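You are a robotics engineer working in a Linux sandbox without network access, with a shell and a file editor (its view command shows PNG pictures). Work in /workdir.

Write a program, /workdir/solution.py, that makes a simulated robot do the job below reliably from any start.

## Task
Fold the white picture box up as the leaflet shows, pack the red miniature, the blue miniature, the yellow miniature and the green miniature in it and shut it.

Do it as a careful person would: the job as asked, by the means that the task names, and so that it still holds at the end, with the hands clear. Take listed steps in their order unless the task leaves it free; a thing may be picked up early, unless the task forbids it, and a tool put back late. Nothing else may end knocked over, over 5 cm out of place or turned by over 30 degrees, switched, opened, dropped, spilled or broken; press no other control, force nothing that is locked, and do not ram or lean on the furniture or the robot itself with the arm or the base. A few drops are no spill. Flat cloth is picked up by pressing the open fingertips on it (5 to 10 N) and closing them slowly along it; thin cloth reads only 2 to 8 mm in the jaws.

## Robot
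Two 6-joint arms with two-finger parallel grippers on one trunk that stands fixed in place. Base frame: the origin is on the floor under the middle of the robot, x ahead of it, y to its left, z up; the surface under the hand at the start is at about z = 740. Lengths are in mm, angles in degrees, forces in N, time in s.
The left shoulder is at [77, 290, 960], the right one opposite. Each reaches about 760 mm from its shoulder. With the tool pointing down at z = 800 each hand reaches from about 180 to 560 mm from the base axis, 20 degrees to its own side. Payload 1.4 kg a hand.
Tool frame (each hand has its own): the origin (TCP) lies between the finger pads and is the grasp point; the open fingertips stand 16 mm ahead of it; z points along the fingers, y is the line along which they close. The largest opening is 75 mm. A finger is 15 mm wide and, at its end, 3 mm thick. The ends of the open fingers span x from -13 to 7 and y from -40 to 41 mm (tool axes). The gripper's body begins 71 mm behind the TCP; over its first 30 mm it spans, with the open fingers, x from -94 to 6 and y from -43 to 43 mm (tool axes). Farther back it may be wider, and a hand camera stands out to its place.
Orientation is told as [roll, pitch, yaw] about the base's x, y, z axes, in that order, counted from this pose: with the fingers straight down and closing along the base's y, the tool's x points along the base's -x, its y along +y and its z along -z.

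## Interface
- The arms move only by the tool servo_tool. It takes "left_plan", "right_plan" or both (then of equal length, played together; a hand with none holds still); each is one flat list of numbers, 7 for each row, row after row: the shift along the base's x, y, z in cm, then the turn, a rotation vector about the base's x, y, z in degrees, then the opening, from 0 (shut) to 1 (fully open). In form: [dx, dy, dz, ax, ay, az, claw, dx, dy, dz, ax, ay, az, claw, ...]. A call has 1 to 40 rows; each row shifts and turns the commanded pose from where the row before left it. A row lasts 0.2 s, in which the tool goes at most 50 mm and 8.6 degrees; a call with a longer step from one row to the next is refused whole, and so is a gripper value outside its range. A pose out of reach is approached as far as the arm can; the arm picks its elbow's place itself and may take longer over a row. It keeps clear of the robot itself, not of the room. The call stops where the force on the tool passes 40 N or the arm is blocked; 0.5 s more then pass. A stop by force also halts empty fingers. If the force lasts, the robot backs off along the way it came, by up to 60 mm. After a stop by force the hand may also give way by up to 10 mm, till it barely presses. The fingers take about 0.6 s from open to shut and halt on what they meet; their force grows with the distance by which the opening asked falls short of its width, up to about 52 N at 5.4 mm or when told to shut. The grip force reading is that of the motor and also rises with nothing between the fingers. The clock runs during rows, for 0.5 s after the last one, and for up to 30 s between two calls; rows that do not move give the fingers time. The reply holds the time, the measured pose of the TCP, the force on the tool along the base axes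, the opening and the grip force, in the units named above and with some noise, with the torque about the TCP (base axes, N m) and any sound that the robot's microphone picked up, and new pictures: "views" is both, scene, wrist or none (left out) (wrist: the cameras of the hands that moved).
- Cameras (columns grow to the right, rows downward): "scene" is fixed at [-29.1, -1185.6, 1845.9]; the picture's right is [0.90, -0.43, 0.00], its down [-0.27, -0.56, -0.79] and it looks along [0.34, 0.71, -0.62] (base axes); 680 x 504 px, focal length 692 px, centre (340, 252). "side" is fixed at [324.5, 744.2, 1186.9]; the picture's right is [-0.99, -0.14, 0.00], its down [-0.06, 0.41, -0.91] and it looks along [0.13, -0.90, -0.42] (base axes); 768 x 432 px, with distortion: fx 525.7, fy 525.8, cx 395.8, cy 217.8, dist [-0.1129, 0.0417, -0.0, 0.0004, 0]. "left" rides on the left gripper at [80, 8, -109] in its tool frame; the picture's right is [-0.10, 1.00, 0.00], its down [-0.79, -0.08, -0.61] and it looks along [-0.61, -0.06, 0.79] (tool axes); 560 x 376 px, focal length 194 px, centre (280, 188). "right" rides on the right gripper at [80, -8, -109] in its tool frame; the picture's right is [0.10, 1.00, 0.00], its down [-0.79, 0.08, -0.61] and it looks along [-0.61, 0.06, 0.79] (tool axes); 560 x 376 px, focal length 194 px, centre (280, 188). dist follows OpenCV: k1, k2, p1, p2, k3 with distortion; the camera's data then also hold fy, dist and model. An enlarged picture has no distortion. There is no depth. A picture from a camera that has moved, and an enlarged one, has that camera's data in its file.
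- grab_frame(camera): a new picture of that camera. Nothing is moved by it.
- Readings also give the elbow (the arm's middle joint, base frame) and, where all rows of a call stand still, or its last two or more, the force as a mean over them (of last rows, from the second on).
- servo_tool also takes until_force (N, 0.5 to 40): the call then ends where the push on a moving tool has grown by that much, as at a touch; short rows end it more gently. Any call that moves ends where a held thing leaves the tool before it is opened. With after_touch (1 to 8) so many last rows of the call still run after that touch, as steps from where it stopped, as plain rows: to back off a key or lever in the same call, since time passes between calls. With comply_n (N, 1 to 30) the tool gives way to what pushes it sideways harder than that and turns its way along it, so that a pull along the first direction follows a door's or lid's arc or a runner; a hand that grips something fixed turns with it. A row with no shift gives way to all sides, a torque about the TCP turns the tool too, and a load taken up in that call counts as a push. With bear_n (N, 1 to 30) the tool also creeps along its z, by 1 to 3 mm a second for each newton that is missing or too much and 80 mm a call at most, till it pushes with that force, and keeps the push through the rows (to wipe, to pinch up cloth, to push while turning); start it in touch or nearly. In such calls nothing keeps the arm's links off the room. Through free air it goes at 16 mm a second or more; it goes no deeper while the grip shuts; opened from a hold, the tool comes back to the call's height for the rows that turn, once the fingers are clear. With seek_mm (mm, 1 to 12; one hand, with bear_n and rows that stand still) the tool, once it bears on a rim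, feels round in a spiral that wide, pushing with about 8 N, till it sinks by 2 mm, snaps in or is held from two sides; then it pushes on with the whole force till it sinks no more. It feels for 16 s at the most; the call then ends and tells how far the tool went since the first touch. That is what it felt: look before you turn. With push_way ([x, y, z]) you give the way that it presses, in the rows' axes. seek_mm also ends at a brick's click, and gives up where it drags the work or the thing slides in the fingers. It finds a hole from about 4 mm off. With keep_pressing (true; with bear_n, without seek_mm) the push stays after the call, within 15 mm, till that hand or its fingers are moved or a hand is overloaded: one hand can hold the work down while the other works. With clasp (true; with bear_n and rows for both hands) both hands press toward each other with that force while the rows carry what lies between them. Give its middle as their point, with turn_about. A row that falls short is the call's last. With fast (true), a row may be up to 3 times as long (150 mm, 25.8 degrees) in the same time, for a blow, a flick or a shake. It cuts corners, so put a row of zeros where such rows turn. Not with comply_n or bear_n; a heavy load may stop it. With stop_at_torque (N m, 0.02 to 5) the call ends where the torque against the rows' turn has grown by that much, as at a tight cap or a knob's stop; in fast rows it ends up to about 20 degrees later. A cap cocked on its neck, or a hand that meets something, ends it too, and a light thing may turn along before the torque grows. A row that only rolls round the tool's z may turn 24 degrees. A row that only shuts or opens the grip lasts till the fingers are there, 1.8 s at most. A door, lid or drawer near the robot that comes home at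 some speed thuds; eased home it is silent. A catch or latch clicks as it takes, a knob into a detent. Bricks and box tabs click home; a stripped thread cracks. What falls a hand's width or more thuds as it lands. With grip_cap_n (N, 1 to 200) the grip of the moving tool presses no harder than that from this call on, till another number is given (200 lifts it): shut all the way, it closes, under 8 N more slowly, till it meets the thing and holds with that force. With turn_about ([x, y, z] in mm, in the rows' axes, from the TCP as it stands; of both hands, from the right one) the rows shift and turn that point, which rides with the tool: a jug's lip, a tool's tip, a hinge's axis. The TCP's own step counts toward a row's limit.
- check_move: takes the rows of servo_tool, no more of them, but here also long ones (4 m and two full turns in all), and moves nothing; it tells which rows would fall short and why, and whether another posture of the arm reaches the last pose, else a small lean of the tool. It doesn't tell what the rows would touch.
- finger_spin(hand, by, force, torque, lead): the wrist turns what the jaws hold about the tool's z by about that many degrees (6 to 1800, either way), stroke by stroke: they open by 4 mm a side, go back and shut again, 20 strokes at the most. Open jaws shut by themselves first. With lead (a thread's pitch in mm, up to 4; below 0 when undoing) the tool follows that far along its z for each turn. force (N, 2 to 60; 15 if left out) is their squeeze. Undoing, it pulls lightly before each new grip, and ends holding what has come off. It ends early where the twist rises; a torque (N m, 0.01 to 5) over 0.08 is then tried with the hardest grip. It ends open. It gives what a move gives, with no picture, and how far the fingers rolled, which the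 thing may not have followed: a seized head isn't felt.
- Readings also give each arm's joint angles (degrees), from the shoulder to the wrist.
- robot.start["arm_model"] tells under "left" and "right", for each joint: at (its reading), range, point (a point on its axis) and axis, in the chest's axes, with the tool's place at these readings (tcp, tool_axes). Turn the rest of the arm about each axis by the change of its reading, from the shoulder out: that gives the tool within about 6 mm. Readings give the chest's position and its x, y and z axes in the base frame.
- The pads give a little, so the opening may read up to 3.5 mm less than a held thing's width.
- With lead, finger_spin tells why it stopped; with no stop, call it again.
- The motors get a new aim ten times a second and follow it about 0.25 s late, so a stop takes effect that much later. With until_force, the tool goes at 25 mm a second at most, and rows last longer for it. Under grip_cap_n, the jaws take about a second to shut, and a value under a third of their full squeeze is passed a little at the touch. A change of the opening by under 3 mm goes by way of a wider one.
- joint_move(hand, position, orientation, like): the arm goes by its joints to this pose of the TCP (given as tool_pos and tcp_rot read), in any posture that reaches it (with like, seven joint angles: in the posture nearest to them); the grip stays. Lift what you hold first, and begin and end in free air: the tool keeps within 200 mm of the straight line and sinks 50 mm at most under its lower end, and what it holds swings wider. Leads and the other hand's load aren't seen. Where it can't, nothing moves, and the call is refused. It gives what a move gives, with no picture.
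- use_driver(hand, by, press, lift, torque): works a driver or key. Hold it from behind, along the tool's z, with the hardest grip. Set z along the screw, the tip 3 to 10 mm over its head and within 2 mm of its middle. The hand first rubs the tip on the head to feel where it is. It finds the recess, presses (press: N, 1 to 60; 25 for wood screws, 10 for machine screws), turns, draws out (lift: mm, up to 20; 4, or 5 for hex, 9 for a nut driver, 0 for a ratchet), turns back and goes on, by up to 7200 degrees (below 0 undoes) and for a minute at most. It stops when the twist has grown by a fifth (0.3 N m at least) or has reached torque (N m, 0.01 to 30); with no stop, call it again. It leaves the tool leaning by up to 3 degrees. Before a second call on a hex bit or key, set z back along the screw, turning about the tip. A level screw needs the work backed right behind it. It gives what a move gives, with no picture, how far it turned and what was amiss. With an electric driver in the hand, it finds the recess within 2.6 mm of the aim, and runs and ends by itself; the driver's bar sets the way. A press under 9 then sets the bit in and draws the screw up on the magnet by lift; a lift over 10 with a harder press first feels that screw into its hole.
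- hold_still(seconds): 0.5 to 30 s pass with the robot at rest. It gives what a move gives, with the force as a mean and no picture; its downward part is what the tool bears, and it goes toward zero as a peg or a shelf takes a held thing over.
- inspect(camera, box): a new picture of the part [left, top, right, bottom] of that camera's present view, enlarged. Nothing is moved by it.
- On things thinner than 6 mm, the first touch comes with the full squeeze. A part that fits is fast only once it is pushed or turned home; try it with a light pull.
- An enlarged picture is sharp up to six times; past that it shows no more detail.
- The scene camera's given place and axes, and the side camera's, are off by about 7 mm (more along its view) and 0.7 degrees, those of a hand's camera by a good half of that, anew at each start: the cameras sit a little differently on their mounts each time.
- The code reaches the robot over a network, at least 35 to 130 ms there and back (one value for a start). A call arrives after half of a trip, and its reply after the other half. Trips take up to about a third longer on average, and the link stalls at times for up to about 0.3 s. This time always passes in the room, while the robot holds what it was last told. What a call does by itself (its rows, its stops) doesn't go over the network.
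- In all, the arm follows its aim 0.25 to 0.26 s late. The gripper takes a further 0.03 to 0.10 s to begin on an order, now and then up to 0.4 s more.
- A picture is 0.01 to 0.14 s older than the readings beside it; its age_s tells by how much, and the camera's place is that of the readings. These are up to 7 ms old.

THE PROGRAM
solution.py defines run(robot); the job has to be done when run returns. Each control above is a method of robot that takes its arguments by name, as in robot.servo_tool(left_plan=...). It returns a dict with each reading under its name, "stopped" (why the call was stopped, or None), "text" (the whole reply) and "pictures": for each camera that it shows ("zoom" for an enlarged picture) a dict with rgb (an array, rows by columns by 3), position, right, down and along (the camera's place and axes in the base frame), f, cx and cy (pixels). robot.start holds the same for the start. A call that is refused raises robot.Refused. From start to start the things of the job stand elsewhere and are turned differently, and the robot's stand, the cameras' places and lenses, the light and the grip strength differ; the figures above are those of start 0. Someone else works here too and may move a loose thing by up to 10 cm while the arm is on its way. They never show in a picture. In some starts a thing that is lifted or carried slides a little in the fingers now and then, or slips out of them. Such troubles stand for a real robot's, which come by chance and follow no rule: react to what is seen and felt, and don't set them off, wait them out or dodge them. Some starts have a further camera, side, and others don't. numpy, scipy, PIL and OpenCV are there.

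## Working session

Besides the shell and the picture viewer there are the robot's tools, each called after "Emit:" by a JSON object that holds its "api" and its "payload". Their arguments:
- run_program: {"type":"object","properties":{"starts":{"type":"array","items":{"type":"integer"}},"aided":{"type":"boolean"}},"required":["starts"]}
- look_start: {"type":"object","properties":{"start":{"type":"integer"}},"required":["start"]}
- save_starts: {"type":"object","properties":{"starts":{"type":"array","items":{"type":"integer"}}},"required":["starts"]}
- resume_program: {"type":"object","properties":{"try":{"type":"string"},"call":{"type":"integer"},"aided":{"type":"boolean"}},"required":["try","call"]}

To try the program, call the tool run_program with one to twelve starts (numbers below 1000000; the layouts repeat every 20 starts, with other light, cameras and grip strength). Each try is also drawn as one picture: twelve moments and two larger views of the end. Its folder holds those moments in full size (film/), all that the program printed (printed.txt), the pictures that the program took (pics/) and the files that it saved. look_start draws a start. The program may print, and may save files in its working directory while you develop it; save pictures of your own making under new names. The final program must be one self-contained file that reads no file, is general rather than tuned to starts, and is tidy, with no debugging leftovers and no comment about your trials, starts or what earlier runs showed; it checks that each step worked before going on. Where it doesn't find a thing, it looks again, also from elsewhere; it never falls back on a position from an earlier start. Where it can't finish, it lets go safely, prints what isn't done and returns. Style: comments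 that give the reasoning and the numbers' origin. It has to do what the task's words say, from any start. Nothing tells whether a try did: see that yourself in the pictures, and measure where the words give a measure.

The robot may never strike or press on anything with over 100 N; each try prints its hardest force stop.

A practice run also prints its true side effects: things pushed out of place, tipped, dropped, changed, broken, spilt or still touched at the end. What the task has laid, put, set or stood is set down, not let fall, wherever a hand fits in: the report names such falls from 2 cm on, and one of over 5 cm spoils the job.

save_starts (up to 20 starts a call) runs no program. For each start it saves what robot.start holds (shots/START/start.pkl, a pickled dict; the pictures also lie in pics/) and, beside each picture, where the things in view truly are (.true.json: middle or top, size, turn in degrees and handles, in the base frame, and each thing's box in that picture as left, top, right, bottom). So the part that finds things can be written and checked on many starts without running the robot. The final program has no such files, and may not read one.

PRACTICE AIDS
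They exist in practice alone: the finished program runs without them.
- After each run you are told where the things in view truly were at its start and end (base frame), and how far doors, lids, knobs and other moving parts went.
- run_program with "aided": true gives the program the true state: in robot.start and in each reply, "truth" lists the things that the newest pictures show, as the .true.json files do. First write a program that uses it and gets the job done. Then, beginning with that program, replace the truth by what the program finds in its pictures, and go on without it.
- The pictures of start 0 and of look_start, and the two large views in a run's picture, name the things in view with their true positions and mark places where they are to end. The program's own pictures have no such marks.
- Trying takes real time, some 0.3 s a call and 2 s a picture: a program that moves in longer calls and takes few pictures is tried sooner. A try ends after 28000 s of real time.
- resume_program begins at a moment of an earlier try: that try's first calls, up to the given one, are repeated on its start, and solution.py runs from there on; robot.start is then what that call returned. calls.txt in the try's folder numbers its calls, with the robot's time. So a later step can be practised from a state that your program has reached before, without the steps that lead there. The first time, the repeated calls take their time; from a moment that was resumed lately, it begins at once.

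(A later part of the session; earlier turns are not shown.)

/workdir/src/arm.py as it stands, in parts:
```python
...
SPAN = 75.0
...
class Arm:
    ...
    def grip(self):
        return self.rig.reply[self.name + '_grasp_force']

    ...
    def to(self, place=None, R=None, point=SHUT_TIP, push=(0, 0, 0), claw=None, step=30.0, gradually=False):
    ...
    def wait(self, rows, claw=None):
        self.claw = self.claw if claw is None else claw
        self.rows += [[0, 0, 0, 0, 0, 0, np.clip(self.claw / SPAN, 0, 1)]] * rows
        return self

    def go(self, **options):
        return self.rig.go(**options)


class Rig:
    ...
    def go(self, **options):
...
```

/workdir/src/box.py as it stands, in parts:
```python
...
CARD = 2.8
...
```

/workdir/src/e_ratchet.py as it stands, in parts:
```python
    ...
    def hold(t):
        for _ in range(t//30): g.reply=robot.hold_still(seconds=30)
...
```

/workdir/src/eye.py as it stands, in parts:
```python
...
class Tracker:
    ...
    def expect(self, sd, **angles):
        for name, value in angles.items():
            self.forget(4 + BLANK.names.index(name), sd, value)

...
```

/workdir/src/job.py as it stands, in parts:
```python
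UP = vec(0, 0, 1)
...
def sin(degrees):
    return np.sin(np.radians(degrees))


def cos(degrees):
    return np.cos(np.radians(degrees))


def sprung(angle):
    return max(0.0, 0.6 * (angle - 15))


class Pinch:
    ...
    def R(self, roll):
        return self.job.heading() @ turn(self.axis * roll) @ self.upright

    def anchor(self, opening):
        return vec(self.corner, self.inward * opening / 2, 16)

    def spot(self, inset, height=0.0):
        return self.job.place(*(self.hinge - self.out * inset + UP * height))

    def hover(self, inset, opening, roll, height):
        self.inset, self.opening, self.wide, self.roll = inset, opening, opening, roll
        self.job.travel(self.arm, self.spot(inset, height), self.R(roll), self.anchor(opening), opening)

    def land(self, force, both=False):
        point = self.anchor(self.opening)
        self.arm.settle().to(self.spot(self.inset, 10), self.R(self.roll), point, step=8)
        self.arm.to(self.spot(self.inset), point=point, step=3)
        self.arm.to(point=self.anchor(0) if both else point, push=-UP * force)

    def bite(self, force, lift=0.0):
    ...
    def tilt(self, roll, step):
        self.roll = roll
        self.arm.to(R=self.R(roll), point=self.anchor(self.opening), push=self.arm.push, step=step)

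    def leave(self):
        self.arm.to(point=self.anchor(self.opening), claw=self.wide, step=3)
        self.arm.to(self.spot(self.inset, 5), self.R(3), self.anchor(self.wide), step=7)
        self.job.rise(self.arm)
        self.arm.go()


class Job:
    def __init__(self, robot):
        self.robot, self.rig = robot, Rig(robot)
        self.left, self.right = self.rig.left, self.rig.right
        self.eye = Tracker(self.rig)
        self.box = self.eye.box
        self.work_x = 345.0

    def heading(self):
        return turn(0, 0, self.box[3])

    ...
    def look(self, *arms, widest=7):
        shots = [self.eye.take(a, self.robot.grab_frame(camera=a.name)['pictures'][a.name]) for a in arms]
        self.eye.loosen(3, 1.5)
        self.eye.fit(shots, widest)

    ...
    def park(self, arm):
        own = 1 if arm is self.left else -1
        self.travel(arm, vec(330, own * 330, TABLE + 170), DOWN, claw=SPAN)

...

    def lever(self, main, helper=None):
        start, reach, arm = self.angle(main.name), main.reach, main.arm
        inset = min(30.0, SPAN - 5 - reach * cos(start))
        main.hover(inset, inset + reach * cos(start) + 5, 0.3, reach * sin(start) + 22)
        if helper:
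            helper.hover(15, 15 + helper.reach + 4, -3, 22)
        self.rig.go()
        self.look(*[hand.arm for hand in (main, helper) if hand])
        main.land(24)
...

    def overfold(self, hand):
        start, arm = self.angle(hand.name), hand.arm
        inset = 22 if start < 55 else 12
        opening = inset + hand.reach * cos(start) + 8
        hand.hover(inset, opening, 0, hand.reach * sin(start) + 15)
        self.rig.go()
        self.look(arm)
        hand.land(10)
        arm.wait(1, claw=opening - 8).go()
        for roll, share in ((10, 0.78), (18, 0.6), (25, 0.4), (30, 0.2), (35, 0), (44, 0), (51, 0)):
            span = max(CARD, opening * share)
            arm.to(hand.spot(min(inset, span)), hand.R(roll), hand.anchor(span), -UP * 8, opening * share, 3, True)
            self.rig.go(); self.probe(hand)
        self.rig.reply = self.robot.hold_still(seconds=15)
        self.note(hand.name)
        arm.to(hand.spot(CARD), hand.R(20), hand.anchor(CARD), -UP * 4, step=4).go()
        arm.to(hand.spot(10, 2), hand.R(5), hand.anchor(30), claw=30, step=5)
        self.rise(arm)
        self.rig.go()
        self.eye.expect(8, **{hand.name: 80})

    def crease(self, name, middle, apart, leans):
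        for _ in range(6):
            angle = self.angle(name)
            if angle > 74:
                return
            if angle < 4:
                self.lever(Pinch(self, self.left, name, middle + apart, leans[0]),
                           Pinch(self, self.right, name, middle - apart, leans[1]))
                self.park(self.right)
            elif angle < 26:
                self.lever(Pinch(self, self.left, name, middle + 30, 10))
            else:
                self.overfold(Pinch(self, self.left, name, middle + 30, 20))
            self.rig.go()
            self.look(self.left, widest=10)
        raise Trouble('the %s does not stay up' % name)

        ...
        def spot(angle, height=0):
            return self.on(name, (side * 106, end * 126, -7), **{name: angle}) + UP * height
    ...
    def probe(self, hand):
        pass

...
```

```bash
cd /workdir
python3 - <<'E'
s=open('src/job.py').read()
a=s.index('    def leave(self'); b=s.index('class Job')
s=s[:a]+'''    def hold(self, angle):
        self.bite(11.5, 0.4)
        self.base = self.opening - self.reach * cos(angle)
        self.depth = self.reach * sin(angle) - CARD / 2 - self.opening * sin(self.roll)

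    def follow(self, angle):
        run, rise = self.base + self.reach * cos(angle), self.reach * sin(angle) - CARD / 2
        self.roll = np.degrees(np.arctan2(rise, run) - np.arcsin(self.depth / np.hypot(run, rise)))
        span = np.sqrt(run ** 2 + rise ** 2 - self.depth ** 2)
        order = self.arm.claw + span - self.opening - (1.05 if self.arm.grip() < 10.5 else 0)
        self.opening = span
        self.arm.to(self.spot(self.inset), self.R(self.roll), self.anchor(span), -UP * (23 - self.roll / 3), order, 2, True)

    def leave(self):
        self.arm.to(point=self.anchor(self.opening), claw=self.wide, step=3)
        self.arm.to(self.spot(self.inset, 5), self.R(3), self.anchor(self.wide), step=7)
        self.job.rise(self.arm)


'''+s[b:]
a=s.index('    def lever(self'); b=s.index('    def overfold(self')
s=s[:a]+'''    def lever(self, first, second):
        angle, reach = self.angle(first.name), first.reach
        hands, flat = (first, second), angle < 7
        inset = min(30.0, SPAN - 5 - reach * cos(angle))
        opening = inset + reach * cos(angle) + 5
        for hand in hands:
            if hand is second and flat:
                hand.hover(15, 15 + reach + 4, -3, 22)
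            else:
                hand.hover(inset, opening, 0.3, reach * sin(angle) + 22)
        self.rig.go()
        self.look(self.left, self.right)
        first.land(23)
        second.land(25, both=True) if flat else second.land(23)
        self.rig.go()
        if flat:
            second.bite(8.5)
            second.tilt(2.5, 1.1)
            self.rig.go()
            angle = 7.5
        first.hold(angle); self.probe(first)
        if flat:
            second.arm.wait(1, claw=second.wide).go()
            second.inset, second.opening, second.wide, second.roll = inset, opening, opening, 0.3
            second.arm.to(step=3).to(second.spot(inset, 16), second.R(0.3), second.anchor(opening), claw=opening, step=8, gradually=True).go()
            second.land(23)
            self.rig.go()
        second.hold(angle); self.probe(second)
        for angle in np.arange(angle + 7, 76, 7):
            for hand in hands:
                hand.follow(angle)
            if not self.rig.go() or max(hand.arm.grip() for hand in hands) < 1:
                break
            self.probe(first); self.probe(second)
        for hand in hands:
            hand.leave()
        self.rig.go()
        self.eye.expect(12, **{first.name: sprung(70)})

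'''+s[b:]
a=s.index("            if angle < 4:"); b=s.index("            else:\n                self.overfold")
s=s[:a]+'''            if angle < 26:
                self.lever(Pinch(self, self.left, name, middle + apart, leans[0]),
                           Pinch(self, self.right, name, middle - apart, leans[1]))
                self.park(self.right)
'''+s[b:]
open('src/job.py','w').write(s)
E
sed -i 's/tail -8$/tail -8 | cut -c1-100/' mk; ./mk 4 039 fold_far_side fold_far_side fold_near_side
```

```text
resume try 039_start4 call 9
dry ok
== fold_far_side #9
 r52/g0 r50/g0 r48/g0 r46/g0 r44/g0 r41/g0 r39/g0 r37/g0 r35/g0 l68/g0 l66/g0 l64/g0 l62/g0 l60/g0 l
== fold_near_side #74
 r52/g0 r50/g0 r48/g0 r46/g0 r44/g0 r41/g0 r39/g0 r37/g0 r35/g0 l68/g0 l66/g0 l64/g0 l62/g0 l60/g0 l
== end #131
```

Emit:
{"api": "resume_program", "payload": {"try": "039_start4", "call": 9, "aided": true}}

```text
start 4: the program ran to its end; ended at 252 s after 212 calls; force stops 0; side effects: none; picture: runs/049_start4/film.png
truly, at the start (base frame, mm): white picture box middle [328.0, 4.0, 741.0], turned 170.0 degrees; red miniature middle [573.0, -113.0, 754.0], turned 85.0 degrees; white picture box inside top [327.0, 3.0, 743.0], turned 170.0 degrees; blue miniature middle [585.0, -31.0, 754.0], turned 80.0 degrees; yellow miniature middle [596.0, 50.0, 754.0], turned 83.0 degrees; green miniature middle [607.0, 131.0, 754.0], turned 79.0 degrees; white picture box back wall middle [308.0, -110.0, 741.0], turned to -0.0 degrees (shut 90.0, open 0.0); white picture box inner wall middle [355.0, 164.0, 741.0], turned to 0.0 degrees (shut 90.0, open 0.0); white picture box wall top middle [351.0, 142.0, 741.0], turned to 0.0 degrees (shut 90.0, open 0.0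); white picture box front wall middle [347.0, 119.0, 741.0], turned to -0.0 degrees (shut 90.0, open 0.0); white picture box left back ear middle [417.0, -128.0, 741.0], turned to 0.0 degrees (shut 90.0, open 0.0); white picture box lid middle [289.0, -220.0, 741.0], turned to 0.0 degrees (shut 90.0, open 0.0); white picture box right back ear middle [199.0, -91.0, 741.0], turned to 0.0 degrees (shut 90.0, open 0.0); white picture box right front ear middle [238.0, 139.0, 741.0], turned to 0.0 degrees (shut 90.0, open 0.0); white picture box left front ear middle [457.0, 101.0, 741.0], turned to 0.0 degrees (shut 90.0, open 0.0); white picture box left lid wing middle [389.0, -239.0, 741.0], turned to 0.0 degrees (shut 90.0, open 0.0)
truly, at the end (base frame, mm): white picture box middle [328.0, -11.0, 741.0], turned -178.0 degrees; red miniature middle [573.0, -113.0, 754.0], turned 85.0 degrees; white picture box inside top [328.0, -13.0, 743.0], turned -178.0 degrees; blue miniature middle [585.0, -31.0, 754.0], turned 80.0 degrees; yellow miniature middle [596.0, 50.0, 754.0], turned 83.0 degrees; green miniature middle [607.0, 131.0, 754.0], turned 79.0 degrees; white picture box left front ear middle [433.0, 110.0, 750.0], turned to 0.0 degrees (shut 90.0, open 0.0); white picture box left side middle [437.0, -8.0, 750.0], turned to 25.2 degrees (shut 90.0, open 0.0); white picture box front wall middle [324.0, 105.0, 742.0], turned to 0.4 degrees (shut 90.0, open 0.0); white picture box wall top middle [323.0, 128.0, 742.0], turned to -0.0 degrees (shut 90.0, open 0.0); white picture box inner wall middle [323.0, 150.0, 742.0], turned to -0.0 degrees (shut 90.0, open 0.0); white picture box lid flap middle [339.0, -345.0, 742.0], turned to 0.0 degrees (shut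 90.0, open 0.0); drying board middle [590.0, 9.0, 743.0], turned 82.0 degrees; white picture box left back ear middle [441.0, -123.0, 750.0], turned to 0.3 degrees (shut 90.0, open 0.0); white picture box lid middle [335.0, -239.0, 741.0], turned to -0.0 degrees (shut 90.0, open 0.0); white picture box right lid wing middle [234.0, -245.0, 742.0], turned to 0.1 degrees (shut 90.0, open 0.0)
truly, parts that move: white picture box back wall turns from 90 (shut) to 0 (open) degrees: -0 at the start, -0.1 to 0.3 on the way, 0 at the end; white picture box inner wall turns from 90 (shut) to 0 (open) degrees: 0 at the start, 0 to 0 on the way, -0 at the end; white picture box wall top turns from 90 (shut) to 0 (open) degrees: 0 at the start, 0 to 0 on the way, -0 at the end; white picture box front wall turns from 90 (shut) to 0 (open) degrees: -0 at the start, -0 to 0.4 on the way, 0.4 at the end; white picture box left back ear turns from 90 (shut) to 0 (open) degrees: 0 at the start, 0 to 0.4 on the way, 0.3 at the end; white picture box lid turns from 90 (shut) to 0 (open) degrees: 0 at the start, -0.3 to 0.1 on the way, -0 at the end; white picture box right back ear turns from 90 (shut) to 0 (open) degrees: 0 at the start, 0 to 0 on the way, 0 at the end; white picture box right front ear turns from 90 (shut) to 0 (open) degrees: 0 at the start, 0 to 0 on the way, 0 at the end
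```

```bash
cd /workdir && ./lg 4 130 | cut -c1-170
```

```text
== fold_far_side #9
  jump (8.8 -4.1 1.7)
v001 #17 lr 553/675 (351 -2 741 2) off (-3 6 2) 
v003 #20 lr 418/526 (351 -1 741 2) off (-3 7 2) 
 r51/g1 r50/g4 r48/g3 r47/g6 r46/g7 r45/g10 l69/g4 l69/g10 l68/g13     side+=6 A(-30.3 2.3) B(38.1 2.0) 161/180 o68.4/66.2 g13
 r69/g1 r69/g7 r68/g14     side+=6 A(-29.9 2.2) B(38.3 2.0) 118/145 o68.2/65.8 g14
     side+=14 A(-29.6 2.4) B(37.6 7.2) 148/172 o67.4/65.7 g7
     side+=14 A(-29.3 2.0) B(37.7 7.0) 102/137 o67.2/65.4 g9
     side+=21 A(-28.4 2.5) B(36.7 11.8) 140/170 o65.8/63.9 g7
     side+=21 A(-28.0 2.2) B(36.8 11.7) 104/136 o65.5/63.6 g7
     side+=26 A(-24.4 2.9) B(35.5 16.6) 137/176 o61.4/61.8 g0
     side+=26 A(-25.5 2.4) B(35.4 16.1) 100/136 o62.4/61.6 g6
v004 #52 l 275/334 (351 -1 741 2) off (-2 7 1) side+=8
v006 #55 lr 401/522 (351 -2 741 2) off (-2 6 1) 
 l71/g12     side+=8 A(-32.8 2.3) B(38.0 1.6) 164/182 o70.8/68.2 g12
 r68/g3 r68/g8 r68/g14     side+=8 A(-29.5 2.1) B(38.2 2.1) 116/146 o67.7/65.2 g14
     side+=15 A(-31.3 2.5) B(37.5 6.3) 152/171 o68.9/67.7 g7
     side+=15 A(-28.9 2.0) B(37.6 7.1) 100/139 o66.7/64.7 g9
     side+=22 A(-29.7 2.4) B(36.5 10.5) 147/170 o66.7/65.8 g4
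     side+=22 A(-26.5 2.0) B(36.6 11.3) 101/138 o63.8/62.8 g7
     side+=29 A(-28.2 2.7) B(34.8 15.2) 133/168 o64.3/63.7 g5
     side+=29 A(-24.8 2.4) B(35.1 16.0) 104/136 o61.4/60.8 g3
v007 #75 l 269/326 (349 -2 741 2) off (-3 6 1) 
v009 #78 lr 413/525 (349 -1 741 2) off (-3 7 1) 
 l67/g0 l66/g2 l66/g9 l65/g10 l63/g9 l63/g9 l60/g6 l60/g7 l59/g9     side+=15 A(-21.3 2.3) B(37.6 5.4) 147/178 o59.0/56.2 g8
 r68/g0 r66/g1 r66/g10 r65/g13     side+=15 A(-27.8 1.9) B(37.5 1.9) 112/142 o65.3/63.0 g13
     side+=23 A(-19.5 2.5) B(36.4 11.4) 143/170 o56.6/54.8 g5
     side+=23 A(-27.2 1.9) B(36.7 7.2) 102/135 o64.1/62.4 g6
     side+=30 A(-17.3 2.9) B(34.9 15.6) 135/169 o53.8/53.1 g4
     side+=30 A(-25.2 1.8) B(35.3 11.2) 98/132 o61.2/60.6 g6
     side+=34 A(-14.8 2.3) B(33.6 19.9) 116/155 o51.6/51.2 g4
     side+=34 A(-24.3 2.3) B(33.9 16.2) 94/134 o59.8/58.5 g5
v010 #108 l 272/336 (348 -2 741 3) off (-2 6 2) side+=13
v012 #111 lr 398/519 (347 -2 741 3) off (-3 6 2) 
 l68/g2 l67/g9 l66/g10 l65/g9 l63/g8 l63/g8 l62/g9 l60/g8 l60/g8     side+=18 A(-21.6 2.4) B(37.1 5.1) 146/171 o58.8/57.0 g8
 r68/g2 r68/g11 r67/g12     side+=18 A(-30.4 2.0) B(36.8 1.7) 113/139 o67.2/65.2 g12
     side+=29 A(-20.0 2.4) B(35.6 10.7) 143/167 o56.2/55.6 g4
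     side+=29 A(-30.4 1.9) B(35.4 6.4) 105/131 o66.0/64.5 g5
     side+=36 A(-19.2 2.3) B(34.0 15.1) 123/150 o54.7/53.8 g5
     side+=36 A(-29.2 1.9) B(33.8 10.8) 105/135 o63.6/62.5 g4
     side+=37 A(-17.0 3.1) B(32.9 20.2) 113/151 o52.8/51.8 g3
     side+=37 A(-25.7 2.2) B(33.5 15.3) 98/137 o60.7/60.3 g4
v013 #140 l 268/337 (345 -2 741 3) off (-2 7 2) side+=17
v015 #143 lr 404/540 (345 -3 741 3) off (-2 6 2) 
 l68/g2 l67/g9 l66/g11 l65/g10 l64/g8 l64/g8 l62/g9 l62/g8 l59/g5     side+=22 A(-22.7 2.2) B(36.6 5.1) 147/168 o59.3/57.1 g5
 r68/g0 r66/g2 r66/g10 r65/g10 r63/g9 r62/g9 r62/g8 r61/g10 r61/g9     side+=28 A(-22.7 1.8) B(35.3 4.4) 100/120 o58.1/56.7 g8
     side+=37 A(-22.5 2.4) B(33.4 10.3) 125/156 o56.4/55.7 g6
     side+=37 A(-22.8 1.5) B(33.7 9.8) 98/118 o57.1/55.3 g2
     side+=44 A(-21.1 2.3) B(31.7 14.5) 121/152 o54.2/53.8 g5
     side+=44 A(-20.3 1.9) B(31.7 14.3) 93/112 o53.5/53.4 g3
v016 #176 l 257/327 (340 -4 741 3) off (-1 6 1) side+=20
v018 #179 lr 403/541 (339 -5 741 3) off (-2 5 1) 
 l67/g1 l67/g9 l67/g10 l65/g10 l65/g10 l62/g6 l62/g6 l60/g8 l60/g8     side+=26 A(-21.3 2.2) B(36.0 5.2) 144/166 o57.4/56.6 g6
 r67/g0 r66/g1 r65/g9 r64/g10 r64/g9 r61/g8 r61/g8 r60/g10 r60/g9     side+=31 A(-23.3 1.7) B(34.3 4.5) 102/122 o57.6/55.9 g8
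     side+=40 A(-21.0 2.2) B(33.6 10.2) 128/160 o55.2/55.2 g0
     side+=40 A(-23.0 1.5) B(32.8 9.6) 97/122 o56.4/54.5 g3
     side+=48 A(-20.8 2.8) B(31.2 14.8) 128/165 o53.3/53.2 g0
     side+=48 A(-21.0 2.0) B(30.6 13.8) 98/125 o53.0/52.4 g5
     side+=53 A(-20.7 3.0) B(28.7 18.5) 114/162 o51.8/50.9 g1
     side+=53 A(-19.4 2.7) B(28.6 18.5) 86/120 o50.6/50.2 g3
     side+=47 A(-14.6 3.7) B(30.3 22.0) 113/160 o48.5/48.5 g0
     side+=47 A(-13.5 3.3) B(30.3 21.8) 87/119 o47.5/47.8 g1
     side+=51 A(-13.1 4.1) B(28.1 25.3) 114/154 o46.3/45.9 g4
     side+=51 A(-12.1 3.7) B(28.4 24.6) 87/115 o45.6/45.1 g2
  jump (-13.0 -1.0 0.0)
v019 #221 l 242/332 (326 -6 741 3) off (-2 5 1) side+=25
CRASH Trouble('the side+ does not stay up') [('run', 956), ('fold_far_side', 826), ('crease', 822)]
== end #221
```

```bash
cd /workdir
python3 - <<'E'
s=open('src/job.py').read()
a=s.index('        order = self.arm.claw + span - self.opening'); b=s.index('    def leave(self')
s=s[:a]+'''        order = self.arm.claw + span - self.opening - (1.05 if self.arm.grip() < 8 else 0)
        self.opening = span
        push = -UP * np.interp(angle, (15, 70), (19, 12)) - self.job.heading() @ self.out * np.interp(angle, (35, 70), (5, 3))
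        self.arm.to(point=self.anchor(span), push=push)
        self.arm.to(self.spot(self.inset), self.R(self.roll), self.anchor(span), push, order, 1.5, True)

'''+s[b:]
open('src/job.py','w').write(s)
E
./mk 4 039 fold_far_side fold_far_side fold_near_side >/dev/null
```

```text
(no output)
```

Emit:
{"api": "resume_program", "payload": {"try": "039_start4", "call": 9, "aided": true}}

```text
start 4: the program ran to its end; ended at 277 s after 219 calls; force stops 0; side effects: none; picture: runs/050_start4/film.png
truly, at the start (base frame, mm): white picture box middle [328.0, 4.0, 741.0], turned 170.0 degrees; red miniature middle [573.0, -113.0, 754.0], turned 85.0 degrees; white picture box inside top [327.0, 3.0, 743.0], turned 170.0 degrees; blue miniature middle [585.0, -31.0, 754.0], turned 80.0 degrees; yellow miniature middle [596.0, 50.0, 754.0], turned 83.0 degrees; green miniature middle [607.0, 131.0, 754.0], turned 79.0 degrees; white picture box back wall middle [308.0, -110.0, 741.0], turned to -0.0 degrees (shut 90.0, open 0.0); white picture box inner wall middle [355.0, 164.0, 741.0], turned to 0.0 degrees (shut 90.0, open 0.0); white picture box wall top middle [351.0, 142.0, 741.0], turned to 0.0 degrees (shut 90.0, open 0.0); white picture box front wall middle [347.0, 119.0, 741.0], turned to -0.0 degrees (shut 90.0, open 0.0); white picture box left back ear middle [417.0, -128.0, 741.0], turned to 0.0 degrees (shut 90.0, open 0.0); white picture box lid middle [289.0, -220.0, 741.0], turned to 0.0 degrees (shut 90.0, open 0.0); white picture box right back ear middle [199.0, -91.0, 741.0], turned to 0.0 degrees (shut 90.0, open 0.0); white picture box right front ear middle [238.0, 139.0, 741.0], turned to 0.0 degrees (shut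 90.0, open 0.0); white picture box left front ear middle [457.0, 101.0, 741.0], turned to 0.0 degrees (shut 90.0, open 0.0); white picture box left lid wing middle [389.0, -239.0, 741.0], turned to 0.0 degrees (shut 90.0, open 0.0)
truly, at the end (base frame, mm): white picture box middle [303.0, -14.0, 741.0], turned -177.0 degrees; red miniature middle [573.0, -113.0, 754.0], turned 85.0 degrees; white picture box inside top [303.0, -16.0, 743.0], turned -177.0 degrees; blue miniature middle [585.0, -31.0, 754.0], turned 80.0 degrees; yellow miniature middle [596.0, 50.0, 754.0], turned 83.0 degrees; green miniature middle [607.0, 131.0, 754.0], turned 79.0 degrees; white picture box left front ear middle [405.0, 110.0, 750.0], turned to 0.0 degrees (shut 90.0, open 0.0); white picture box left side middle [412.0, -7.0, 750.0], turned to 24.4 degrees (shut 90.0, open 0.0); white picture box front wall middle [296.0, 102.0, 742.0], turned to 0.8 degrees (shut 90.0, open 0.0); white picture box wall top middle [295.0, 125.0, 742.0], turned to -0.0 degrees (shut 90.0, open 0.0); white picture box inner wall middle [294.0, 147.0, 742.0], turned to -0.0 degrees (shut 90.0, open 0.0); white picture box lid flap middle [323.0, -347.0, 742.0], turned to 0.0 degrees (shut 90.0, open 0.0); white picture box left back ear middle [419.0, -123.0, 750.0], turned to 0.2 degrees (shut 90.0, open 0.0); white picture box lid middle [317.0, -241.0, 742.0], turned to -0.2 degrees (shut 90.0, open 0.0); drying board middle [590.0, 9.0, 743.0], turned 82.0 degrees; white picture box left lid wing middle [419.0, -237.0, 742.0], turned to 0.2 degrees (shut 90.0, open 0.0)
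truly, parts that move: white picture box back wall turns from 90 (shut) to 0 (open) degrees: -0 at the start, -0.1 to 0.4 on the way, 0.2 at the end; white picture box inner wall turns from 90 (shut) to 0 (open) degrees: 0 at the start, 0 to 0 on the way, -0 at the end; white picture box wall top turns from 90 (shut) to 0 (open) degrees: 0 at the start, 0 to 0 on the way, -0 at the end; white picture box front wall turns from 90 (shut) to 0 (open) degrees: -0 at the start, -0 to 0.9 on the way, 0.8 at the end; white picture box left back ear turns from 90 (shut) to 0 (open) degrees: 0 at the start, 0 to 0.3 on the way, 0.2 at the end; white picture box lid turns from 90 (shut) to 0 (open) degrees: 0 at the start, -0.4 to 0.1 on the way, -0.2 at the end; white picture box right back ear turns from 90 (shut) to 0 (open) degrees: 0 at the start, 0 to 0 on the way, 0 at the end; white picture box right front ear turns from 90 (shut) to 0 (open) degrees: 0 at the start, 0 to 0.1 on the way, 0.1 at the end
```

```bash
cd /workdir && ./lg 4 130 | cut -c1-170
```

```text
== fold_far_side #9
  jump (9.8 -3.1 1.7)
v001 #17 lr 560/677 (352 -1 741 2) off (-3 6 2) 
v003 #20 lr 419/522 (353 -1 741 2) off (-2 6 2) 
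 r51/g1 r50/g2 r49/g5 r48/g5 r47/g6 r46/g7 r45/g10 l69/g3 l69/g9 l68/g14     side+=7 A(-30.0 2.3) B(38.2 2.2) 162/180 o68.2/65.8 g14
 r69/g3 r68/g9 r68/g14     side+=7 A(-29.7 2.1) B(38.2 2.0) 120/145 o67.9/65.3 g14
     side+=15 A(-29.5 2.5) B(37.5 7.6) 147/172 o67.2/65.4 g9
     side+=15 A(-29.0 2.1) B(37.5 7.1) 102/137 o66.7/64.9 g8
     side+=20 A(-29.3 2.6) B(36.8 11.9) 148/176 o66.7/64.6 g5
     side+=20 A(-27.1 2.1) B(36.8 11.1) 103/137 o64.6/63.1 g7
v004 #50 l 275/331 (350 -1 741 2) off (-2 6 1) side+=5
v006 #53 lr 410/532 (350 -1 741 2) off (-2 6 1) 
 r53/g3 r51/g4 r49/g3 r48/g4 r47/g7 r47/g8 r45/g10 l69/g0 l68/g1 l67/g8 l67/g13     side+=11 A(-28.7 2.3) B(38.0 1.6) 161/177 o66.7/64.5 g13
 r69/g8 r69/g8 r68/g9 r67/g12     side+=11 A(-29.2 2.0) B(38.0 2.2) 115/140 o67.2/64.8 g12
     side+=19 A(-28.2 2.4) B(37.1 7.0) 147/164 o65.5/64.0 g7
     side+=19 A(-28.9 2.1) B(37.1 7.4) 99/134 o66.2/64.3 g8
     side+=26 A(-27.1 2.6) B(35.9 11.4) 143/164 o63.6/62.2 g6
     side+=26 A(-28.7 2.0) B(35.9 11.6) 103/135 o65.3/63.6 g5
     side+=33 A(-25.6 2.8) B(34.3 15.3) 130/167 o61.2/60.2 g4
     side+=33 A(-27.4 2.3) B(34.2 15.9) 101/135 o63.1/61.6 g4
  >> 85 stopped in row 4 (right hand): the arm was blocked (hand on something outside); the commanded pose is now the measured one
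v007 #88 l 274/329 (347 -2 741 3) off (-2 6 2) side+=10
v009 #91 lr 399/496 (347 -2 741 3) off (-2 6 2) 
 l69/g10 l69/g10 l68/g10 l67/g10 l67/g10 l64/g8 l64/g8 l62/g7 l61/g7     side+=16 A(-22.6 2.3) B(37.5 5.3) 148/177 o60.2/58.5 g9
 r68/g5 r68/g9 r68/g13     side+=16 A(-30.5 1.9) B(37.2 1.6) 110/138 o67.7/65.2 g13
     side+=25 A(-22.3 2.5) B(36.1 10.7) 141/174 o59.0/58.1 g3
     side+=25 A(-30.2 2.1) B(36.2 7.0) 106/135 o66.5/64.6 g7
     side+=32 A(-22.3 2.6) B(34.5 14.9) 136/171 o58.1/56.3 g5
     side+=32 A(-28.5 1.8) B(34.9 10.9) 100/132 o64.1/62.7 g3
     side+=39 A(-20.1 2.4) B(32.8 19.0) 120/162 o55.4/54.4 g2
     side+=39 A(-27.5 2.2) B(32.8 15.0) 97/135 o61.7/60.6 g4
  >> 117 stopped in row 5 (left hand): the arm was blocked (hand on something outside); the commanded pose is now the measured one
v010 #120 l 252/320 (340 -3 740 4) off (-1 6 2) side+=19
v012 #123 lr 405/513 (339 -3 741 4) off (-2 6 2) 
 l69/g0 l67/g7 l67/g10 l67/g10 l64/g7 l64/g6 l63/g9 l63/g9 l60/g7     side+=25 A(-23.8 2.2) B(36.2 4.8) 142/164 o60.0/57.7 g6
 r69/g5 r68/g9 r68/g10 r66/g9 r66/g8 r64/g8 r63/g8 r62/g8 r62/g8     side+=32 A(-25.1 1.6) B(34.1 4.6) 97/122 o59.3/58.0 g8
     side+=41 A(-23.7 2.2) B(32.3 9.1) 125/159 o56.4/56.3 g1
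     side+=41 A(-24.9 1.5) B(32.4 9.2) 98/127 o57.8/56.6 g0
     side+=48 A(-23.8 2.6) B(30.1 13.4) 125/164 o55.0/54.2 g1
     side+=48 A(-24.0 1.8) B(30.2 13.3) 97/124 o55.4/54.6 g2
  jump (-10.0 -2.0 1.0)
v013 #156 l 251/329 (329 -4 741 4) off (-2 7 1) side+=22
v015 #159 lr 396/542 (328 -5 741 4) off (-3 6 1) 
 l68/g6 l67/g10 l67/g9 l65/g10 l65/g9 l63/g9 l63/g8 l60/g6 l60/g4     side+=28 A(-22.9 2.2) B(35.4 5.2) 139/159 o58.3/56.8 g8
 r66/g4 r65/g9 r65/g9 r63/g9 r63/g9 r60/g8 r60/g8 r59/g8 r59/g8     side+=35 A(-22.9 1.5) B(33.4 4.6) 102/121 o56.4/54.9 g9
     side+=40 A(-22.6 2.4) B(32.4 9.2) 129/163 o55.4/55.4 g0
     side+=40 A(-22.9 1.8) B(32.5 9.6) 97/116 o55.9/54.6 g5
     side+=47 A(-22.1 2.9) B(30.3 13.5) 124/159 o53.5/53.2 g4
     side+=47 A(-21.6 2.1) B(30.5 13.1) 97/119 o53.3/52.5 g1
     side+=44 A(-37.4 -13.0) B(12.1 -1.6) 48/135 o50.9/50.9 g0
     side+=44 A(-41.5 -11.7) B(7.5 1.8) 34/94 o50.9/50.3 g5
     side+=50 A(-36.1 -12.7) B(10.1 1.9) 43/136 o48.7/48.4 g3
     side+=50 A(-38.4 -14.0) B(7.5 1.6) 30/89 o48.5/47.8 g5
  jump (-23.0 -2.0 0.0)
v016 #198 l 245/336 (306 -7 741 5) off (-2 6 2) side+=25
v018 #201 lr 402/550 (306 -8 741 5) off (-2 5 2) 
 l66/g3 l66/g11 l65/g10 l64/g10 l62/g9 l62/g8 l61/g8 l60/g8 l58/g6     side+=30 A(-22.6 2.1) B(34.9 5.3) 140/163 o57.6/55.4 g5
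 r65/g0 r64/g7 r64/g11 r62/g10 r61/g7 r61/g10 r59/g8 r58/g8 r57/g8     side+=36 A(-23.2 1.5) B(32.7 4.3) 98/113 o55.9/54.1 g8
v019 #228 l 245/334 (302 -8 741 5) off (-1 6 2) 
CRASH Trouble('the side+ does not stay up') [('run', 958), ('fold_far_side', 828), ('crease', 824)]
== end #228
```

```bash
cd /workdir
python3 - <<'E'
s=open('src/job.py').read()
a=s.index('        order = self.arm.claw + span - self.opening'); b=s.index('    def leave(self')
s=s[:a]+'''        order = min(self.arm.claw, self.arm.opening() - 2.7) + span - self.opening
        self.opening = span
        self.arm.to(self.spot(self.inset), self.R(self.roll), self.anchor(span), -UP * (23 - self.roll / 4), order, 1.5, True)

'''+s[b:]
s=s.replace("self.bite(11.5, 0.4)","self.bite(11.5 if angle < 9 else 7.5, 0.4)")
s=s.replace("for angle in np.arange(angle + 7, 76, 7):","for angle in np.arange(angle + 6, 76, 6):")
s=s.replace("if not self.rig.go() or max(hand.arm.grip() for hand in hands) < 1:","if not self.rig.go() or max(hand.arm.grip() for hand in hands) < 1 and angle < 40:")
open('src/job.py','w').write(s)
E
./mk 4 039 fold_far_side fold_far_side fold_near_side >/dev/null
```

```text
(no output)
```

Emit:
{"api": "resume_program", "payload": {"try": "039_start4", "call": 9, "aided": true}}

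```text
start 4: the program ran to its end; ended at 249 s after 228 calls; force stops 0; side effects: none; picture: runs/051_start4/film.png
truly, at the start (base frame, mm): white picture box middle [328.0, 4.0, 741.0], turned 170.0 degrees; red miniature middle [573.0, -113.0, 754.0], turned 85.0 degrees; white picture box inside top [327.0, 3.0, 743.0], turned 170.0 degrees; blue miniature middle [585.0, -31.0, 754.0], turned 80.0 degrees; yellow miniature middle [596.0, 50.0, 754.0], turned 83.0 degrees; green miniature middle [607.0, 131.0, 754.0], turned 79.0 degrees; white picture box back wall middle [308.0, -110.0, 741.0], turned to -0.0 degrees (shut 90.0, open 0.0); white picture box inner wall middle [355.0, 164.0, 741.0], turned to 0.0 degrees (shut 90.0, open 0.0); white picture box wall top middle [351.0, 142.0, 741.0], turned to 0.0 degrees (shut 90.0, open 0.0); white picture box front wall middle [347.0, 119.0, 741.0], turned to -0.0 degrees (shut 90.0, open 0.0); white picture box left back ear middle [417.0, -128.0, 741.0], turned to 0.0 degrees (shut 90.0, open 0.0); white picture box lid middle [289.0, -220.0, 741.0], turned to 0.0 degrees (shut 90.0, open 0.0); white picture box right back ear middle [199.0, -91.0, 741.0], turned to 0.0 degrees (shut 90.0, open 0.0); white picture box right front ear middle [238.0, 139.0, 741.0], turned to 0.0 degrees (shut 90.0, open 0.0); white picture box left front ear middle [457.0, 101.0, 741.0], turned to 0.0 degrees (shut 90.0, open 0.0); white picture box left lid wing middle [389.0, -239.0, 741.0], turned to 0.0 degrees (shut 90.0, open 0.0)
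truly, at the end (base frame, mm): white picture box middle [320.0, -11.0, 741.0], turned -177.0 degrees; red miniature middle [573.0, -113.0, 754.0], turned 85.0 degrees; white picture box inside top [320.0, -13.0, 743.0], turned -177.0 degrees; blue miniature middle [585.0, -31.0, 754.0], turned 80.0 degrees; yellow miniature middle [596.0, 50.0, 754.0], turned 83.0 degrees; green miniature middle [607.0, 131.0, 754.0], turned 79.0 degrees; white picture box left front ear middle [424.0, 112.0, 749.0], turned to 0.0 degrees (shut 90.0, open 0.0); white picture box left side middle [430.0, -6.0, 749.0], turned to 22.9 degrees (shut 90.0, open 0.0); white picture box front wall middle [315.0, 105.0, 742.0], turned to 0.5 degrees (shut 90.0, open 0.0); white picture box wall top middle [313.0, 128.0, 742.0], turned to -0.0 degrees (shut 90.0, open 0.0); white picture box inner wall middle [312.0, 150.0, 742.0], turned to -0.0 degrees (shut 90.0, open 0.0); white picture box lid flap middle [336.0, -345.0, 742.0], turned to 0.0 degrees (shut 90.0, open 0.0); white picture box left back ear middle [435.0, -121.0, 749.0], turned to 0.2 degrees (shut 90.0, open 0.0); drying board middle [590.0, 9.0, 743.0], turned 82.0 degrees; white picture box lid middle [331.0, -238.0, 742.0], turned to -0.2 degrees (shut 90.0, open 0.0); white picture box right lid wing middle [229.0, -246.0, 742.0], turned to 0.3 degrees (shut 90.0, open 0.0)
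truly, parts that move: white picture box back wall turns from 90 (shut) to 0 (open) degrees: -0 at the start, -0.2 to 0.3 on the way, 0.2 at the end; white picture box inner wall turns from 90 (shut) to 0 (open) degrees: 0 at the start, 0 to 0 on the way, -0 at the end; white picture box wall top turns from 90 (shut) to 0 (open) degrees: 0 at the start, 0 to 0 on the way, -0 at the end; white picture box front wall turns from 90 (shut) to 0 (open) degrees: -0 at the start, -0 to 0.5 on the way, 0.5 at the end; white picture box left back ear turns from 90 (shut) to 0 (open) degrees: 0 at the start, 0 to 0.2 on the way, 0.2 at the end; white picture box lid turns from 90 (shut) to 0 (open) degrees: 0 at the start, -0.3 to 0.2 on the way, -0.2 at the end; white picture box right back ear turns from 90 (shut) to 0 (open) degrees: 0 at the start, 0 to 0 on the way, 0 at the end; white picture box right front ear turns from 90 (shut) to 0 (open) degrees: 0 at the start, 0 to 0.1 on the way, 0.1 at the end
```

```bash
cd /workdir && ./lg 4 130 | cut -c1-170
```

```text
== fold_far_side #9
  jump (10.8 -3.1 1.7)
v001 #17 lr 554/677 (353 -1 741 2) off (-3 6 2) 
v003 #25 lr 557/682 (345 2 740 1) off (-3 6 2) 
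v005 #28 lr 416/525 (346 2 741 1) off (-2 6 2) 
 r52/g3 r51/g5 r50/g5 r49/g5 r48/g7 r48/g6 r46/g12 l71/g12     side+=7 A(-33.1 2.2) B(38.2 1.2) 164/179 o71.3/69.4 g12
 r70/g9 r70/g14     side+=7 A(-31.7 1.8) B(38.4 1.7) 115/144 o70.1/67.4 g14
     side+=13 A(-32.0 2.5) B(37.8 5.2) 159/175 o69.8/67.9 g10
     side+=13 A(-31.1 1.9) B(37.9 6.0) 103/139 o69.1/67.0 g10
     side+=18 A(-30.9 2.4) B(37.0 8.9) 148/170 o68.2/66.5 g8
     side+=18 A(-29.9 2.0) B(37.1 9.8) 106/137 o67.4/65.8 g8
     side+=24 A(-29.5 2.4) B(35.9 12.8) 138/165 o66.2/64.7 g6
     side+=24 A(-28.4 2.2) B(36.1 13.5) 102/135 o65.5/63.9 g6
v006 #58 l 275/331 (346 2 741 1) off (-2 6 2) side+=6
v008 #61 lr 410/529 (346 2 741 1) off (-2 6 2) 
 r52/g2 r50/g4 r49/g4 r48/g5 r47/g6 r46/g9 l69/g0 l67/g6 l67/g10 l66/g14     side+=12 A(-28.7 2.2) B(37.7 1.6) 161/176 o66.5/64.0 g14
 r70/g2 r69/g9 r69/g12     side+=12 A(-30.9 2.1) B(37.7 2.0) 110/135 o68.6/66.3 g12
     side+=20 A(-27.4 2.3) B(37.1 6.5) 149/167 o64.6/62.9 g8
     side+=20 A(-30.1 1.7) B(37.0 6.2) 99/131 o67.2/65.5 g6
     side+=26 A(-26.0 2.6) B(35.9 10.7) 144/168 o62.4/61.3 g8
     side+=26 A(-29.0 1.9) B(36.0 9.9) 99/130 o65.5/63.9 g7
     side+=31 A(-24.4 2.6) B(34.7 13.6) 133/170 o60.2/59.0 g6
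     side+=31 A(-27.6 2.0) B(34.9 13.3) 102/132 o63.6/62.0 g5
     side+=38 A(-23.0 2.9) B(32.9 17.4) 125/169 o57.8/56.6 g3
     side+=38 A(-26.2 2.4) B(32.9 17.3) 96/131 o61.0/59.9 g2
     side+=43 A(-20.6 3.3) B(31.1 20.6) 114/170 o54.5/54.0 g4
     side+=43 A(-23.3 3.0) B(31.1 21.4) 84/127 o57.4/57.2 g1
     side+=19 A(-18.0 3.5) B(28.5 22.9) 138/181 o50.4/50.5 g0
     side+=19 A(-21.4 3.2) B(27.5 22.6) 99/131 o52.6/53.4 g0
     side+=19 A(-17.5 3.4) B(23.4 23.0) 132/175 o45.4/46.3 g0
     side+=19 A(-20.9 3.4) B(22.8 23.7) 90/119 o48.2/48.4 g0
     side+=19 A(-17.0 3.5) B(18.5 23.2) 130/176 o40.6/41.1 g0
     side+=19 A(-20.6 3.5) B(17.6 23.8) 91/121 o43.2/43.9 g0
  >> 106 stopped in row 3 (right hand): the arm was blocked (hand on something outside); the commanded pose is now the measured one
v009 #109 l 250/319 (340 1 740 2) off (-1 6 2) side+=19
v011 #112 lr 407/526 (339 1 740 2) off (-2 6 2) 
 l69/g1 l69/g10     side+=19 A(-32.2 2.1) B(36.7 1.4) 158/173 o68.9/66.9 g10
 r69/g7 r69/g10     side+=19 A(-32.2 1.7) B(36.9 1.3) 105/132 o69.1/66.9 g10
     side+=27 A(-30.9 2.2) B(35.7 5.2) 144/169 o66.7/65.5 g5
     side+=27 A(-31.5 1.8) B(35.7 5.8) 97/124 o67.4/65.7 g8
     side+=27 A(-27.0 2.2) B(36.2 9.4) 139/166 o63.6/63.0 g1
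     side+=27 A(-28.6 1.7) B(36.0 9.6) 100/126 o65.0/63.7 g4
     side+=33 A(-24.9 2.5) B(34.7 12.8) 136/168 o60.5/59.7 g4
     side+=33 A(-26.2 1.8) B(34.7 12.9) 97/126 o61.9/61.1 g6
     side+=39 A(-23.1 2.8) B(32.9 16.1) 123/169 o57.6/56.4 g2
     side+=39 A(-24.3 2.3) B(32.8 16.2) 90/121 o58.8/57.8 g4
     side+=21 A(-21.6 3.0) B(29.4 18.4) 122/164 o53.3/53.4 g0
     side+=21 A(-24.2 2.8) B(27.9 18.7) 84/115 o54.5/54.6 g0
     side+=21 A(-21.4 3.2) B(23.9 19.6) 129/174 o48.2/48.9 g0
     side+=21 A(-23.9 2.8) B(22.5 19.8) 87/115 o49.4/50.1 g0
     side+=21 A(-21.2 3.3) B(18.3 19.6) 136/175 o42.7/43.6 g0
     side+=21 A(-23.8 3.3) B(17.1 20.5) 96/124 o44.4/44.8 g0
     side+=21 A(-21.2 3.4) B(12.3 19.3) 139/175 o37.0/37.9 g0
     side+=21 A(-23.5 3.2) B(11.8 20.1) 97/128 o39.1/39.6 g0
     side+=21 A(-20.8 3.5) B(6.7 18.2) 144/177 o31.2/32.1 g0
     side+=21 A(-22.8 3.4) B(6.9 19.6) 98/126 o33.8/34.2 g0
v012 #149 l 254/338 (337 -0 740 2) off (-1 6 1) 
v014 #152 lr 400/540 (336 -0 740 2) off (-2 6 1) 
 l67/g8     side+=21 A(-30.1 2.2) B(36.6 1.7) 155/169 o66.7/65.5 g8
 r69/g10     side+=21 A(-32.3 1.6) B(36.6 1.4) 102/132 o68.9/66.5 g10
     side+=28 A(-28.9 2.2) B(35.3 5.5) 146/164 o64.3/63.2 g7
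     side+=28 A(-31.0 1.7) B(35.5 5.4) 102/131 o66.7/65.4 g5
     side+=35 A(-27.3 2.4) B(34.0 9.6) 130/164 o61.7/60.6 g4
     side+=35 A(-29.5 1.3) B(33.9 8.6) 98/124 o63.8/63.0 g4
     side+=26 A(-21.2 2.6) B(36.2 13.1) 139/170 o58.3/57.8 g0
     side+=26 A(-23.6 2.3) B(35.9 13.4) 105/131 o60.5/59.9 g4
     side+=24 A(-17.0 2.9) B(35.6 15.9) 130/168 o54.2/54.2 g2
     side+=24 A(-19.8 2.6) B(35.5 16.2) 101/130 o56.9/56.4 g3
     side+=21 A(-17.1 3.1) B(30.5 18.1) 123/153 o49.9/50.0 g0
     side+=21 A(-19.7 2.8) B(30.2 18.4) 91/119 o52.3/52.6 g0
     side+=21 A(-16.7 3.3) B(25.8 19.3) 123/159 o45.4/45.5 g0
     side+=21 A(-19.4 3.1) B(24.7 19.1) 88/115 o47.0/47.8 g0
     side+=21 A(-16.6 3.3) B(20.9 19.5) 135/173 o40.8/40.8 g0
     side+=21 A(-19.0 3.2) B(19.7 19.6) 92/118 o42.0/42.4 g0
     side+=21 A(-16.5 3.5) B(15.2 19.1) 139/175 o35.3/36.1 g0
     side+=21 A(-18.9 3.3) B(14.1 18.9) 99/125 o36.5/37.2 g0
     side+=21 A(-16.6 3.5) B(9.5 17.8) 144/175 o29.8/30.4 g0
     side+=21 A(-18.6 3.5) B(8.9 17.9) 100/129 o31.0/31.5 g0
v015 #187 l 254/333 (330 -2 740 3) off (-0 6 1) 
v017 #190 lr 402/543 (329 -2 740 3) off (-1 6 1) 
 l66/g4 l66/g12     side+=21 A(-29.2 2.1) B(36.3 1.5) 155/166 o65.5/63.8 g12
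 r68/g5 r68/g10     side+=21 A(-31.1 2.0) B(36.6 1.8) 109/138 o67.7/65.5 g10
     side+=30 A(-27.8 2.1) B(35.1 6.5) 139/154 o63.1/62.1 g4
     side+=30 A(-30.0 1.8) B(35.2 5.9) 105/131 o65.3/64.2 g3
     side+=25 A(-22.9 2.3) B(36.5 10.6) 138/162 o60.0/59.4 g0
     side+=25 A(-25.4 2.1) B(36.5 10.1) 104/135 o62.4/61.6 g2
     side+=31 A(-21.0 2.7) B(34.9 14.5) 136/160 o57.1/56.1 g6
     side+=31 A(-23.8 2.1) B(35.1 13.2) 104/131 o60.0/58.5 g4
     side+=36 A(-18.9 2.7) B(33.5 16.7) 120/159 o54.2/53.1 g2
     side+=36 A(-21.6 2.4) B(33.5 16.4) 99/132 o56.9/55.9 g5
     side+=42 A(-16.6 3.2) B(31.9 19.3) 114/155 o51.1/50.0 g3
     side+=42 A(-19.8 2.8) B(31.8 19.2) 89/126 o54.2/52.6 g2
     side+=46 A(-13.1 3.4) B(30.9 21.2) 111/157 o47.5/46.7 g0
     side+=46 A(-16.8 3.0) B(30.3 21.4) 87/126 o50.6/49.8 g3
     side+=48 A(-9.7 3.8) B(30.1 22.4) 112/145 o43.9/43.0 g0
     side+=48 A(-12.8 3.5) B(29.7 23.0) 91/121 o46.8/46.0 g0
  >> 219 stopped in row 3 (right hand): the arm was blocked (hand on something outside); the commanded pose is now the measured one
  jump (-10.0 -3.0 1.0)
v018 #222 l 253/331 (319 -5 740 4) off (-1 6 1) side+=23
v020 #225 lr 403/520 (318 -6 740 4) off (-2 5 1) 
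 l68/g10     side+=23 A(-32.2 2.1) B(36.0 1.4) 151/166 o68.2/66.0 g10
 r67/g9     side+=23 A(-30.6 1.9) B(36.1 2.0) 106/134 o66.7/65.5 g9
     side+=30 A(-30.9 2.1) B(34.8 5.2) 140/162 o65.8/64.7 g3
     side+=30 A(-29.7 1.5) B(35.0 5.4) 97/129 o64.8/63.2 g5
v021 #237 l 258/340 (319 -5 740 4) off (-1 6 1) 
CRASH Trouble('the side+ does not stay up') [('run', 956), ('fold_far_side', 826), ('crease', 822)]
== end #237
```

```bash
cd /workdir
python3 - <<'E'
s=open('src/job.py').read()
a=s.index('    def hold(self, angle)'); b=s.index('class Job')
s=s[:a]+'''    def straddle(self, angle):
        self.hover(3, 3 + self.reach * cos(angle) + 6, -0.5, self.reach * sin(angle) + 22)

    def twist(self, roll, force):
        self.roll = roll
        order = self.arm.claw - (1.05 if self.arm.grip() < 10 else 0)
        self.arm.to(self.spot(1), self.R(roll), self.anchor(self.opening), -UP * force, order, 2)

    def leave(self):
        self.arm.to(point=self.anchor(self.opening), push=-UP * 4, claw=self.wide, step=3)
        self.arm.to(self.spot(self.inset + 3, 5), self.R(3), self.anchor(self.wide), step=7)
        self.job.rise(self.arm)


'''+s[b:]
a=s.index('    def lever(self'); b=s.index('    def overfold(self')
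s=s[:a]+'''    def lever(self, *hands):
        angle = self.angle(hands[0].name)
        catcher = hands[-1] if angle < 7 else None
        for hand in hands:
            hand.hover(13, 13 + hand.reach + 4, -3, 22) if hand is catcher else hand.straddle(angle)
        self.rig.go()
        self.look(*[hand.arm for hand in hands])
        for hand in hands:
            hand.land(24, both=hand is catcher)
        self.rig.go()
        if catcher:
            catcher.bite(8.5)
            catcher.tilt(2.5, 1.1)
            self.rig.go()
        for hand in hands:
            if hand is catcher:
                hand.arm.wait(1, claw=hand.opening + 7).go()
                hand.opening += 7
                hand.tilt(-0.5, 1.1)
                self.rig.go()
            hand.bite(11.5, 0.4); self.probe(hand)
        for roll in range(6, 49, 6):
            for hand in hands:
                hand.twist(roll, np.interp(roll + angle, (15, 45), (23, 10)))
            if not self.rig.go() or max(hand.arm.grip() for hand in hands) < 1:
                break
            for hand in hands: self.probe(hand)
        for hand in hands:
            hand.leave()
        self.rig.go()
        self.eye.expect(12, **{hands[0].name: sprung(max(angle, 7) + hands[0].roll)})

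'''+s[b:]
a=s.index("            if angle < 26:"); b=s.index("            else:\n                self.overfold")
s=s[:a]+'''            if angle < 16:
                self.lever(Pinch(self, self.left, name, middle + apart, leans[0]),
                           Pinch(self, self.right, name, middle - apart, leans[1]))
                self.park(self.right)
            elif angle < 33:
                self.lever(Pinch(self, self.left, name, middle + 30, 20))
'''+s[b:]
open('src/job.py','w').write(s)
E
./mk 4 039 fold_far_side fold_far_side fold_near_side | grep -i -E "crash|Error|ok"
```

```text
dry ok
```

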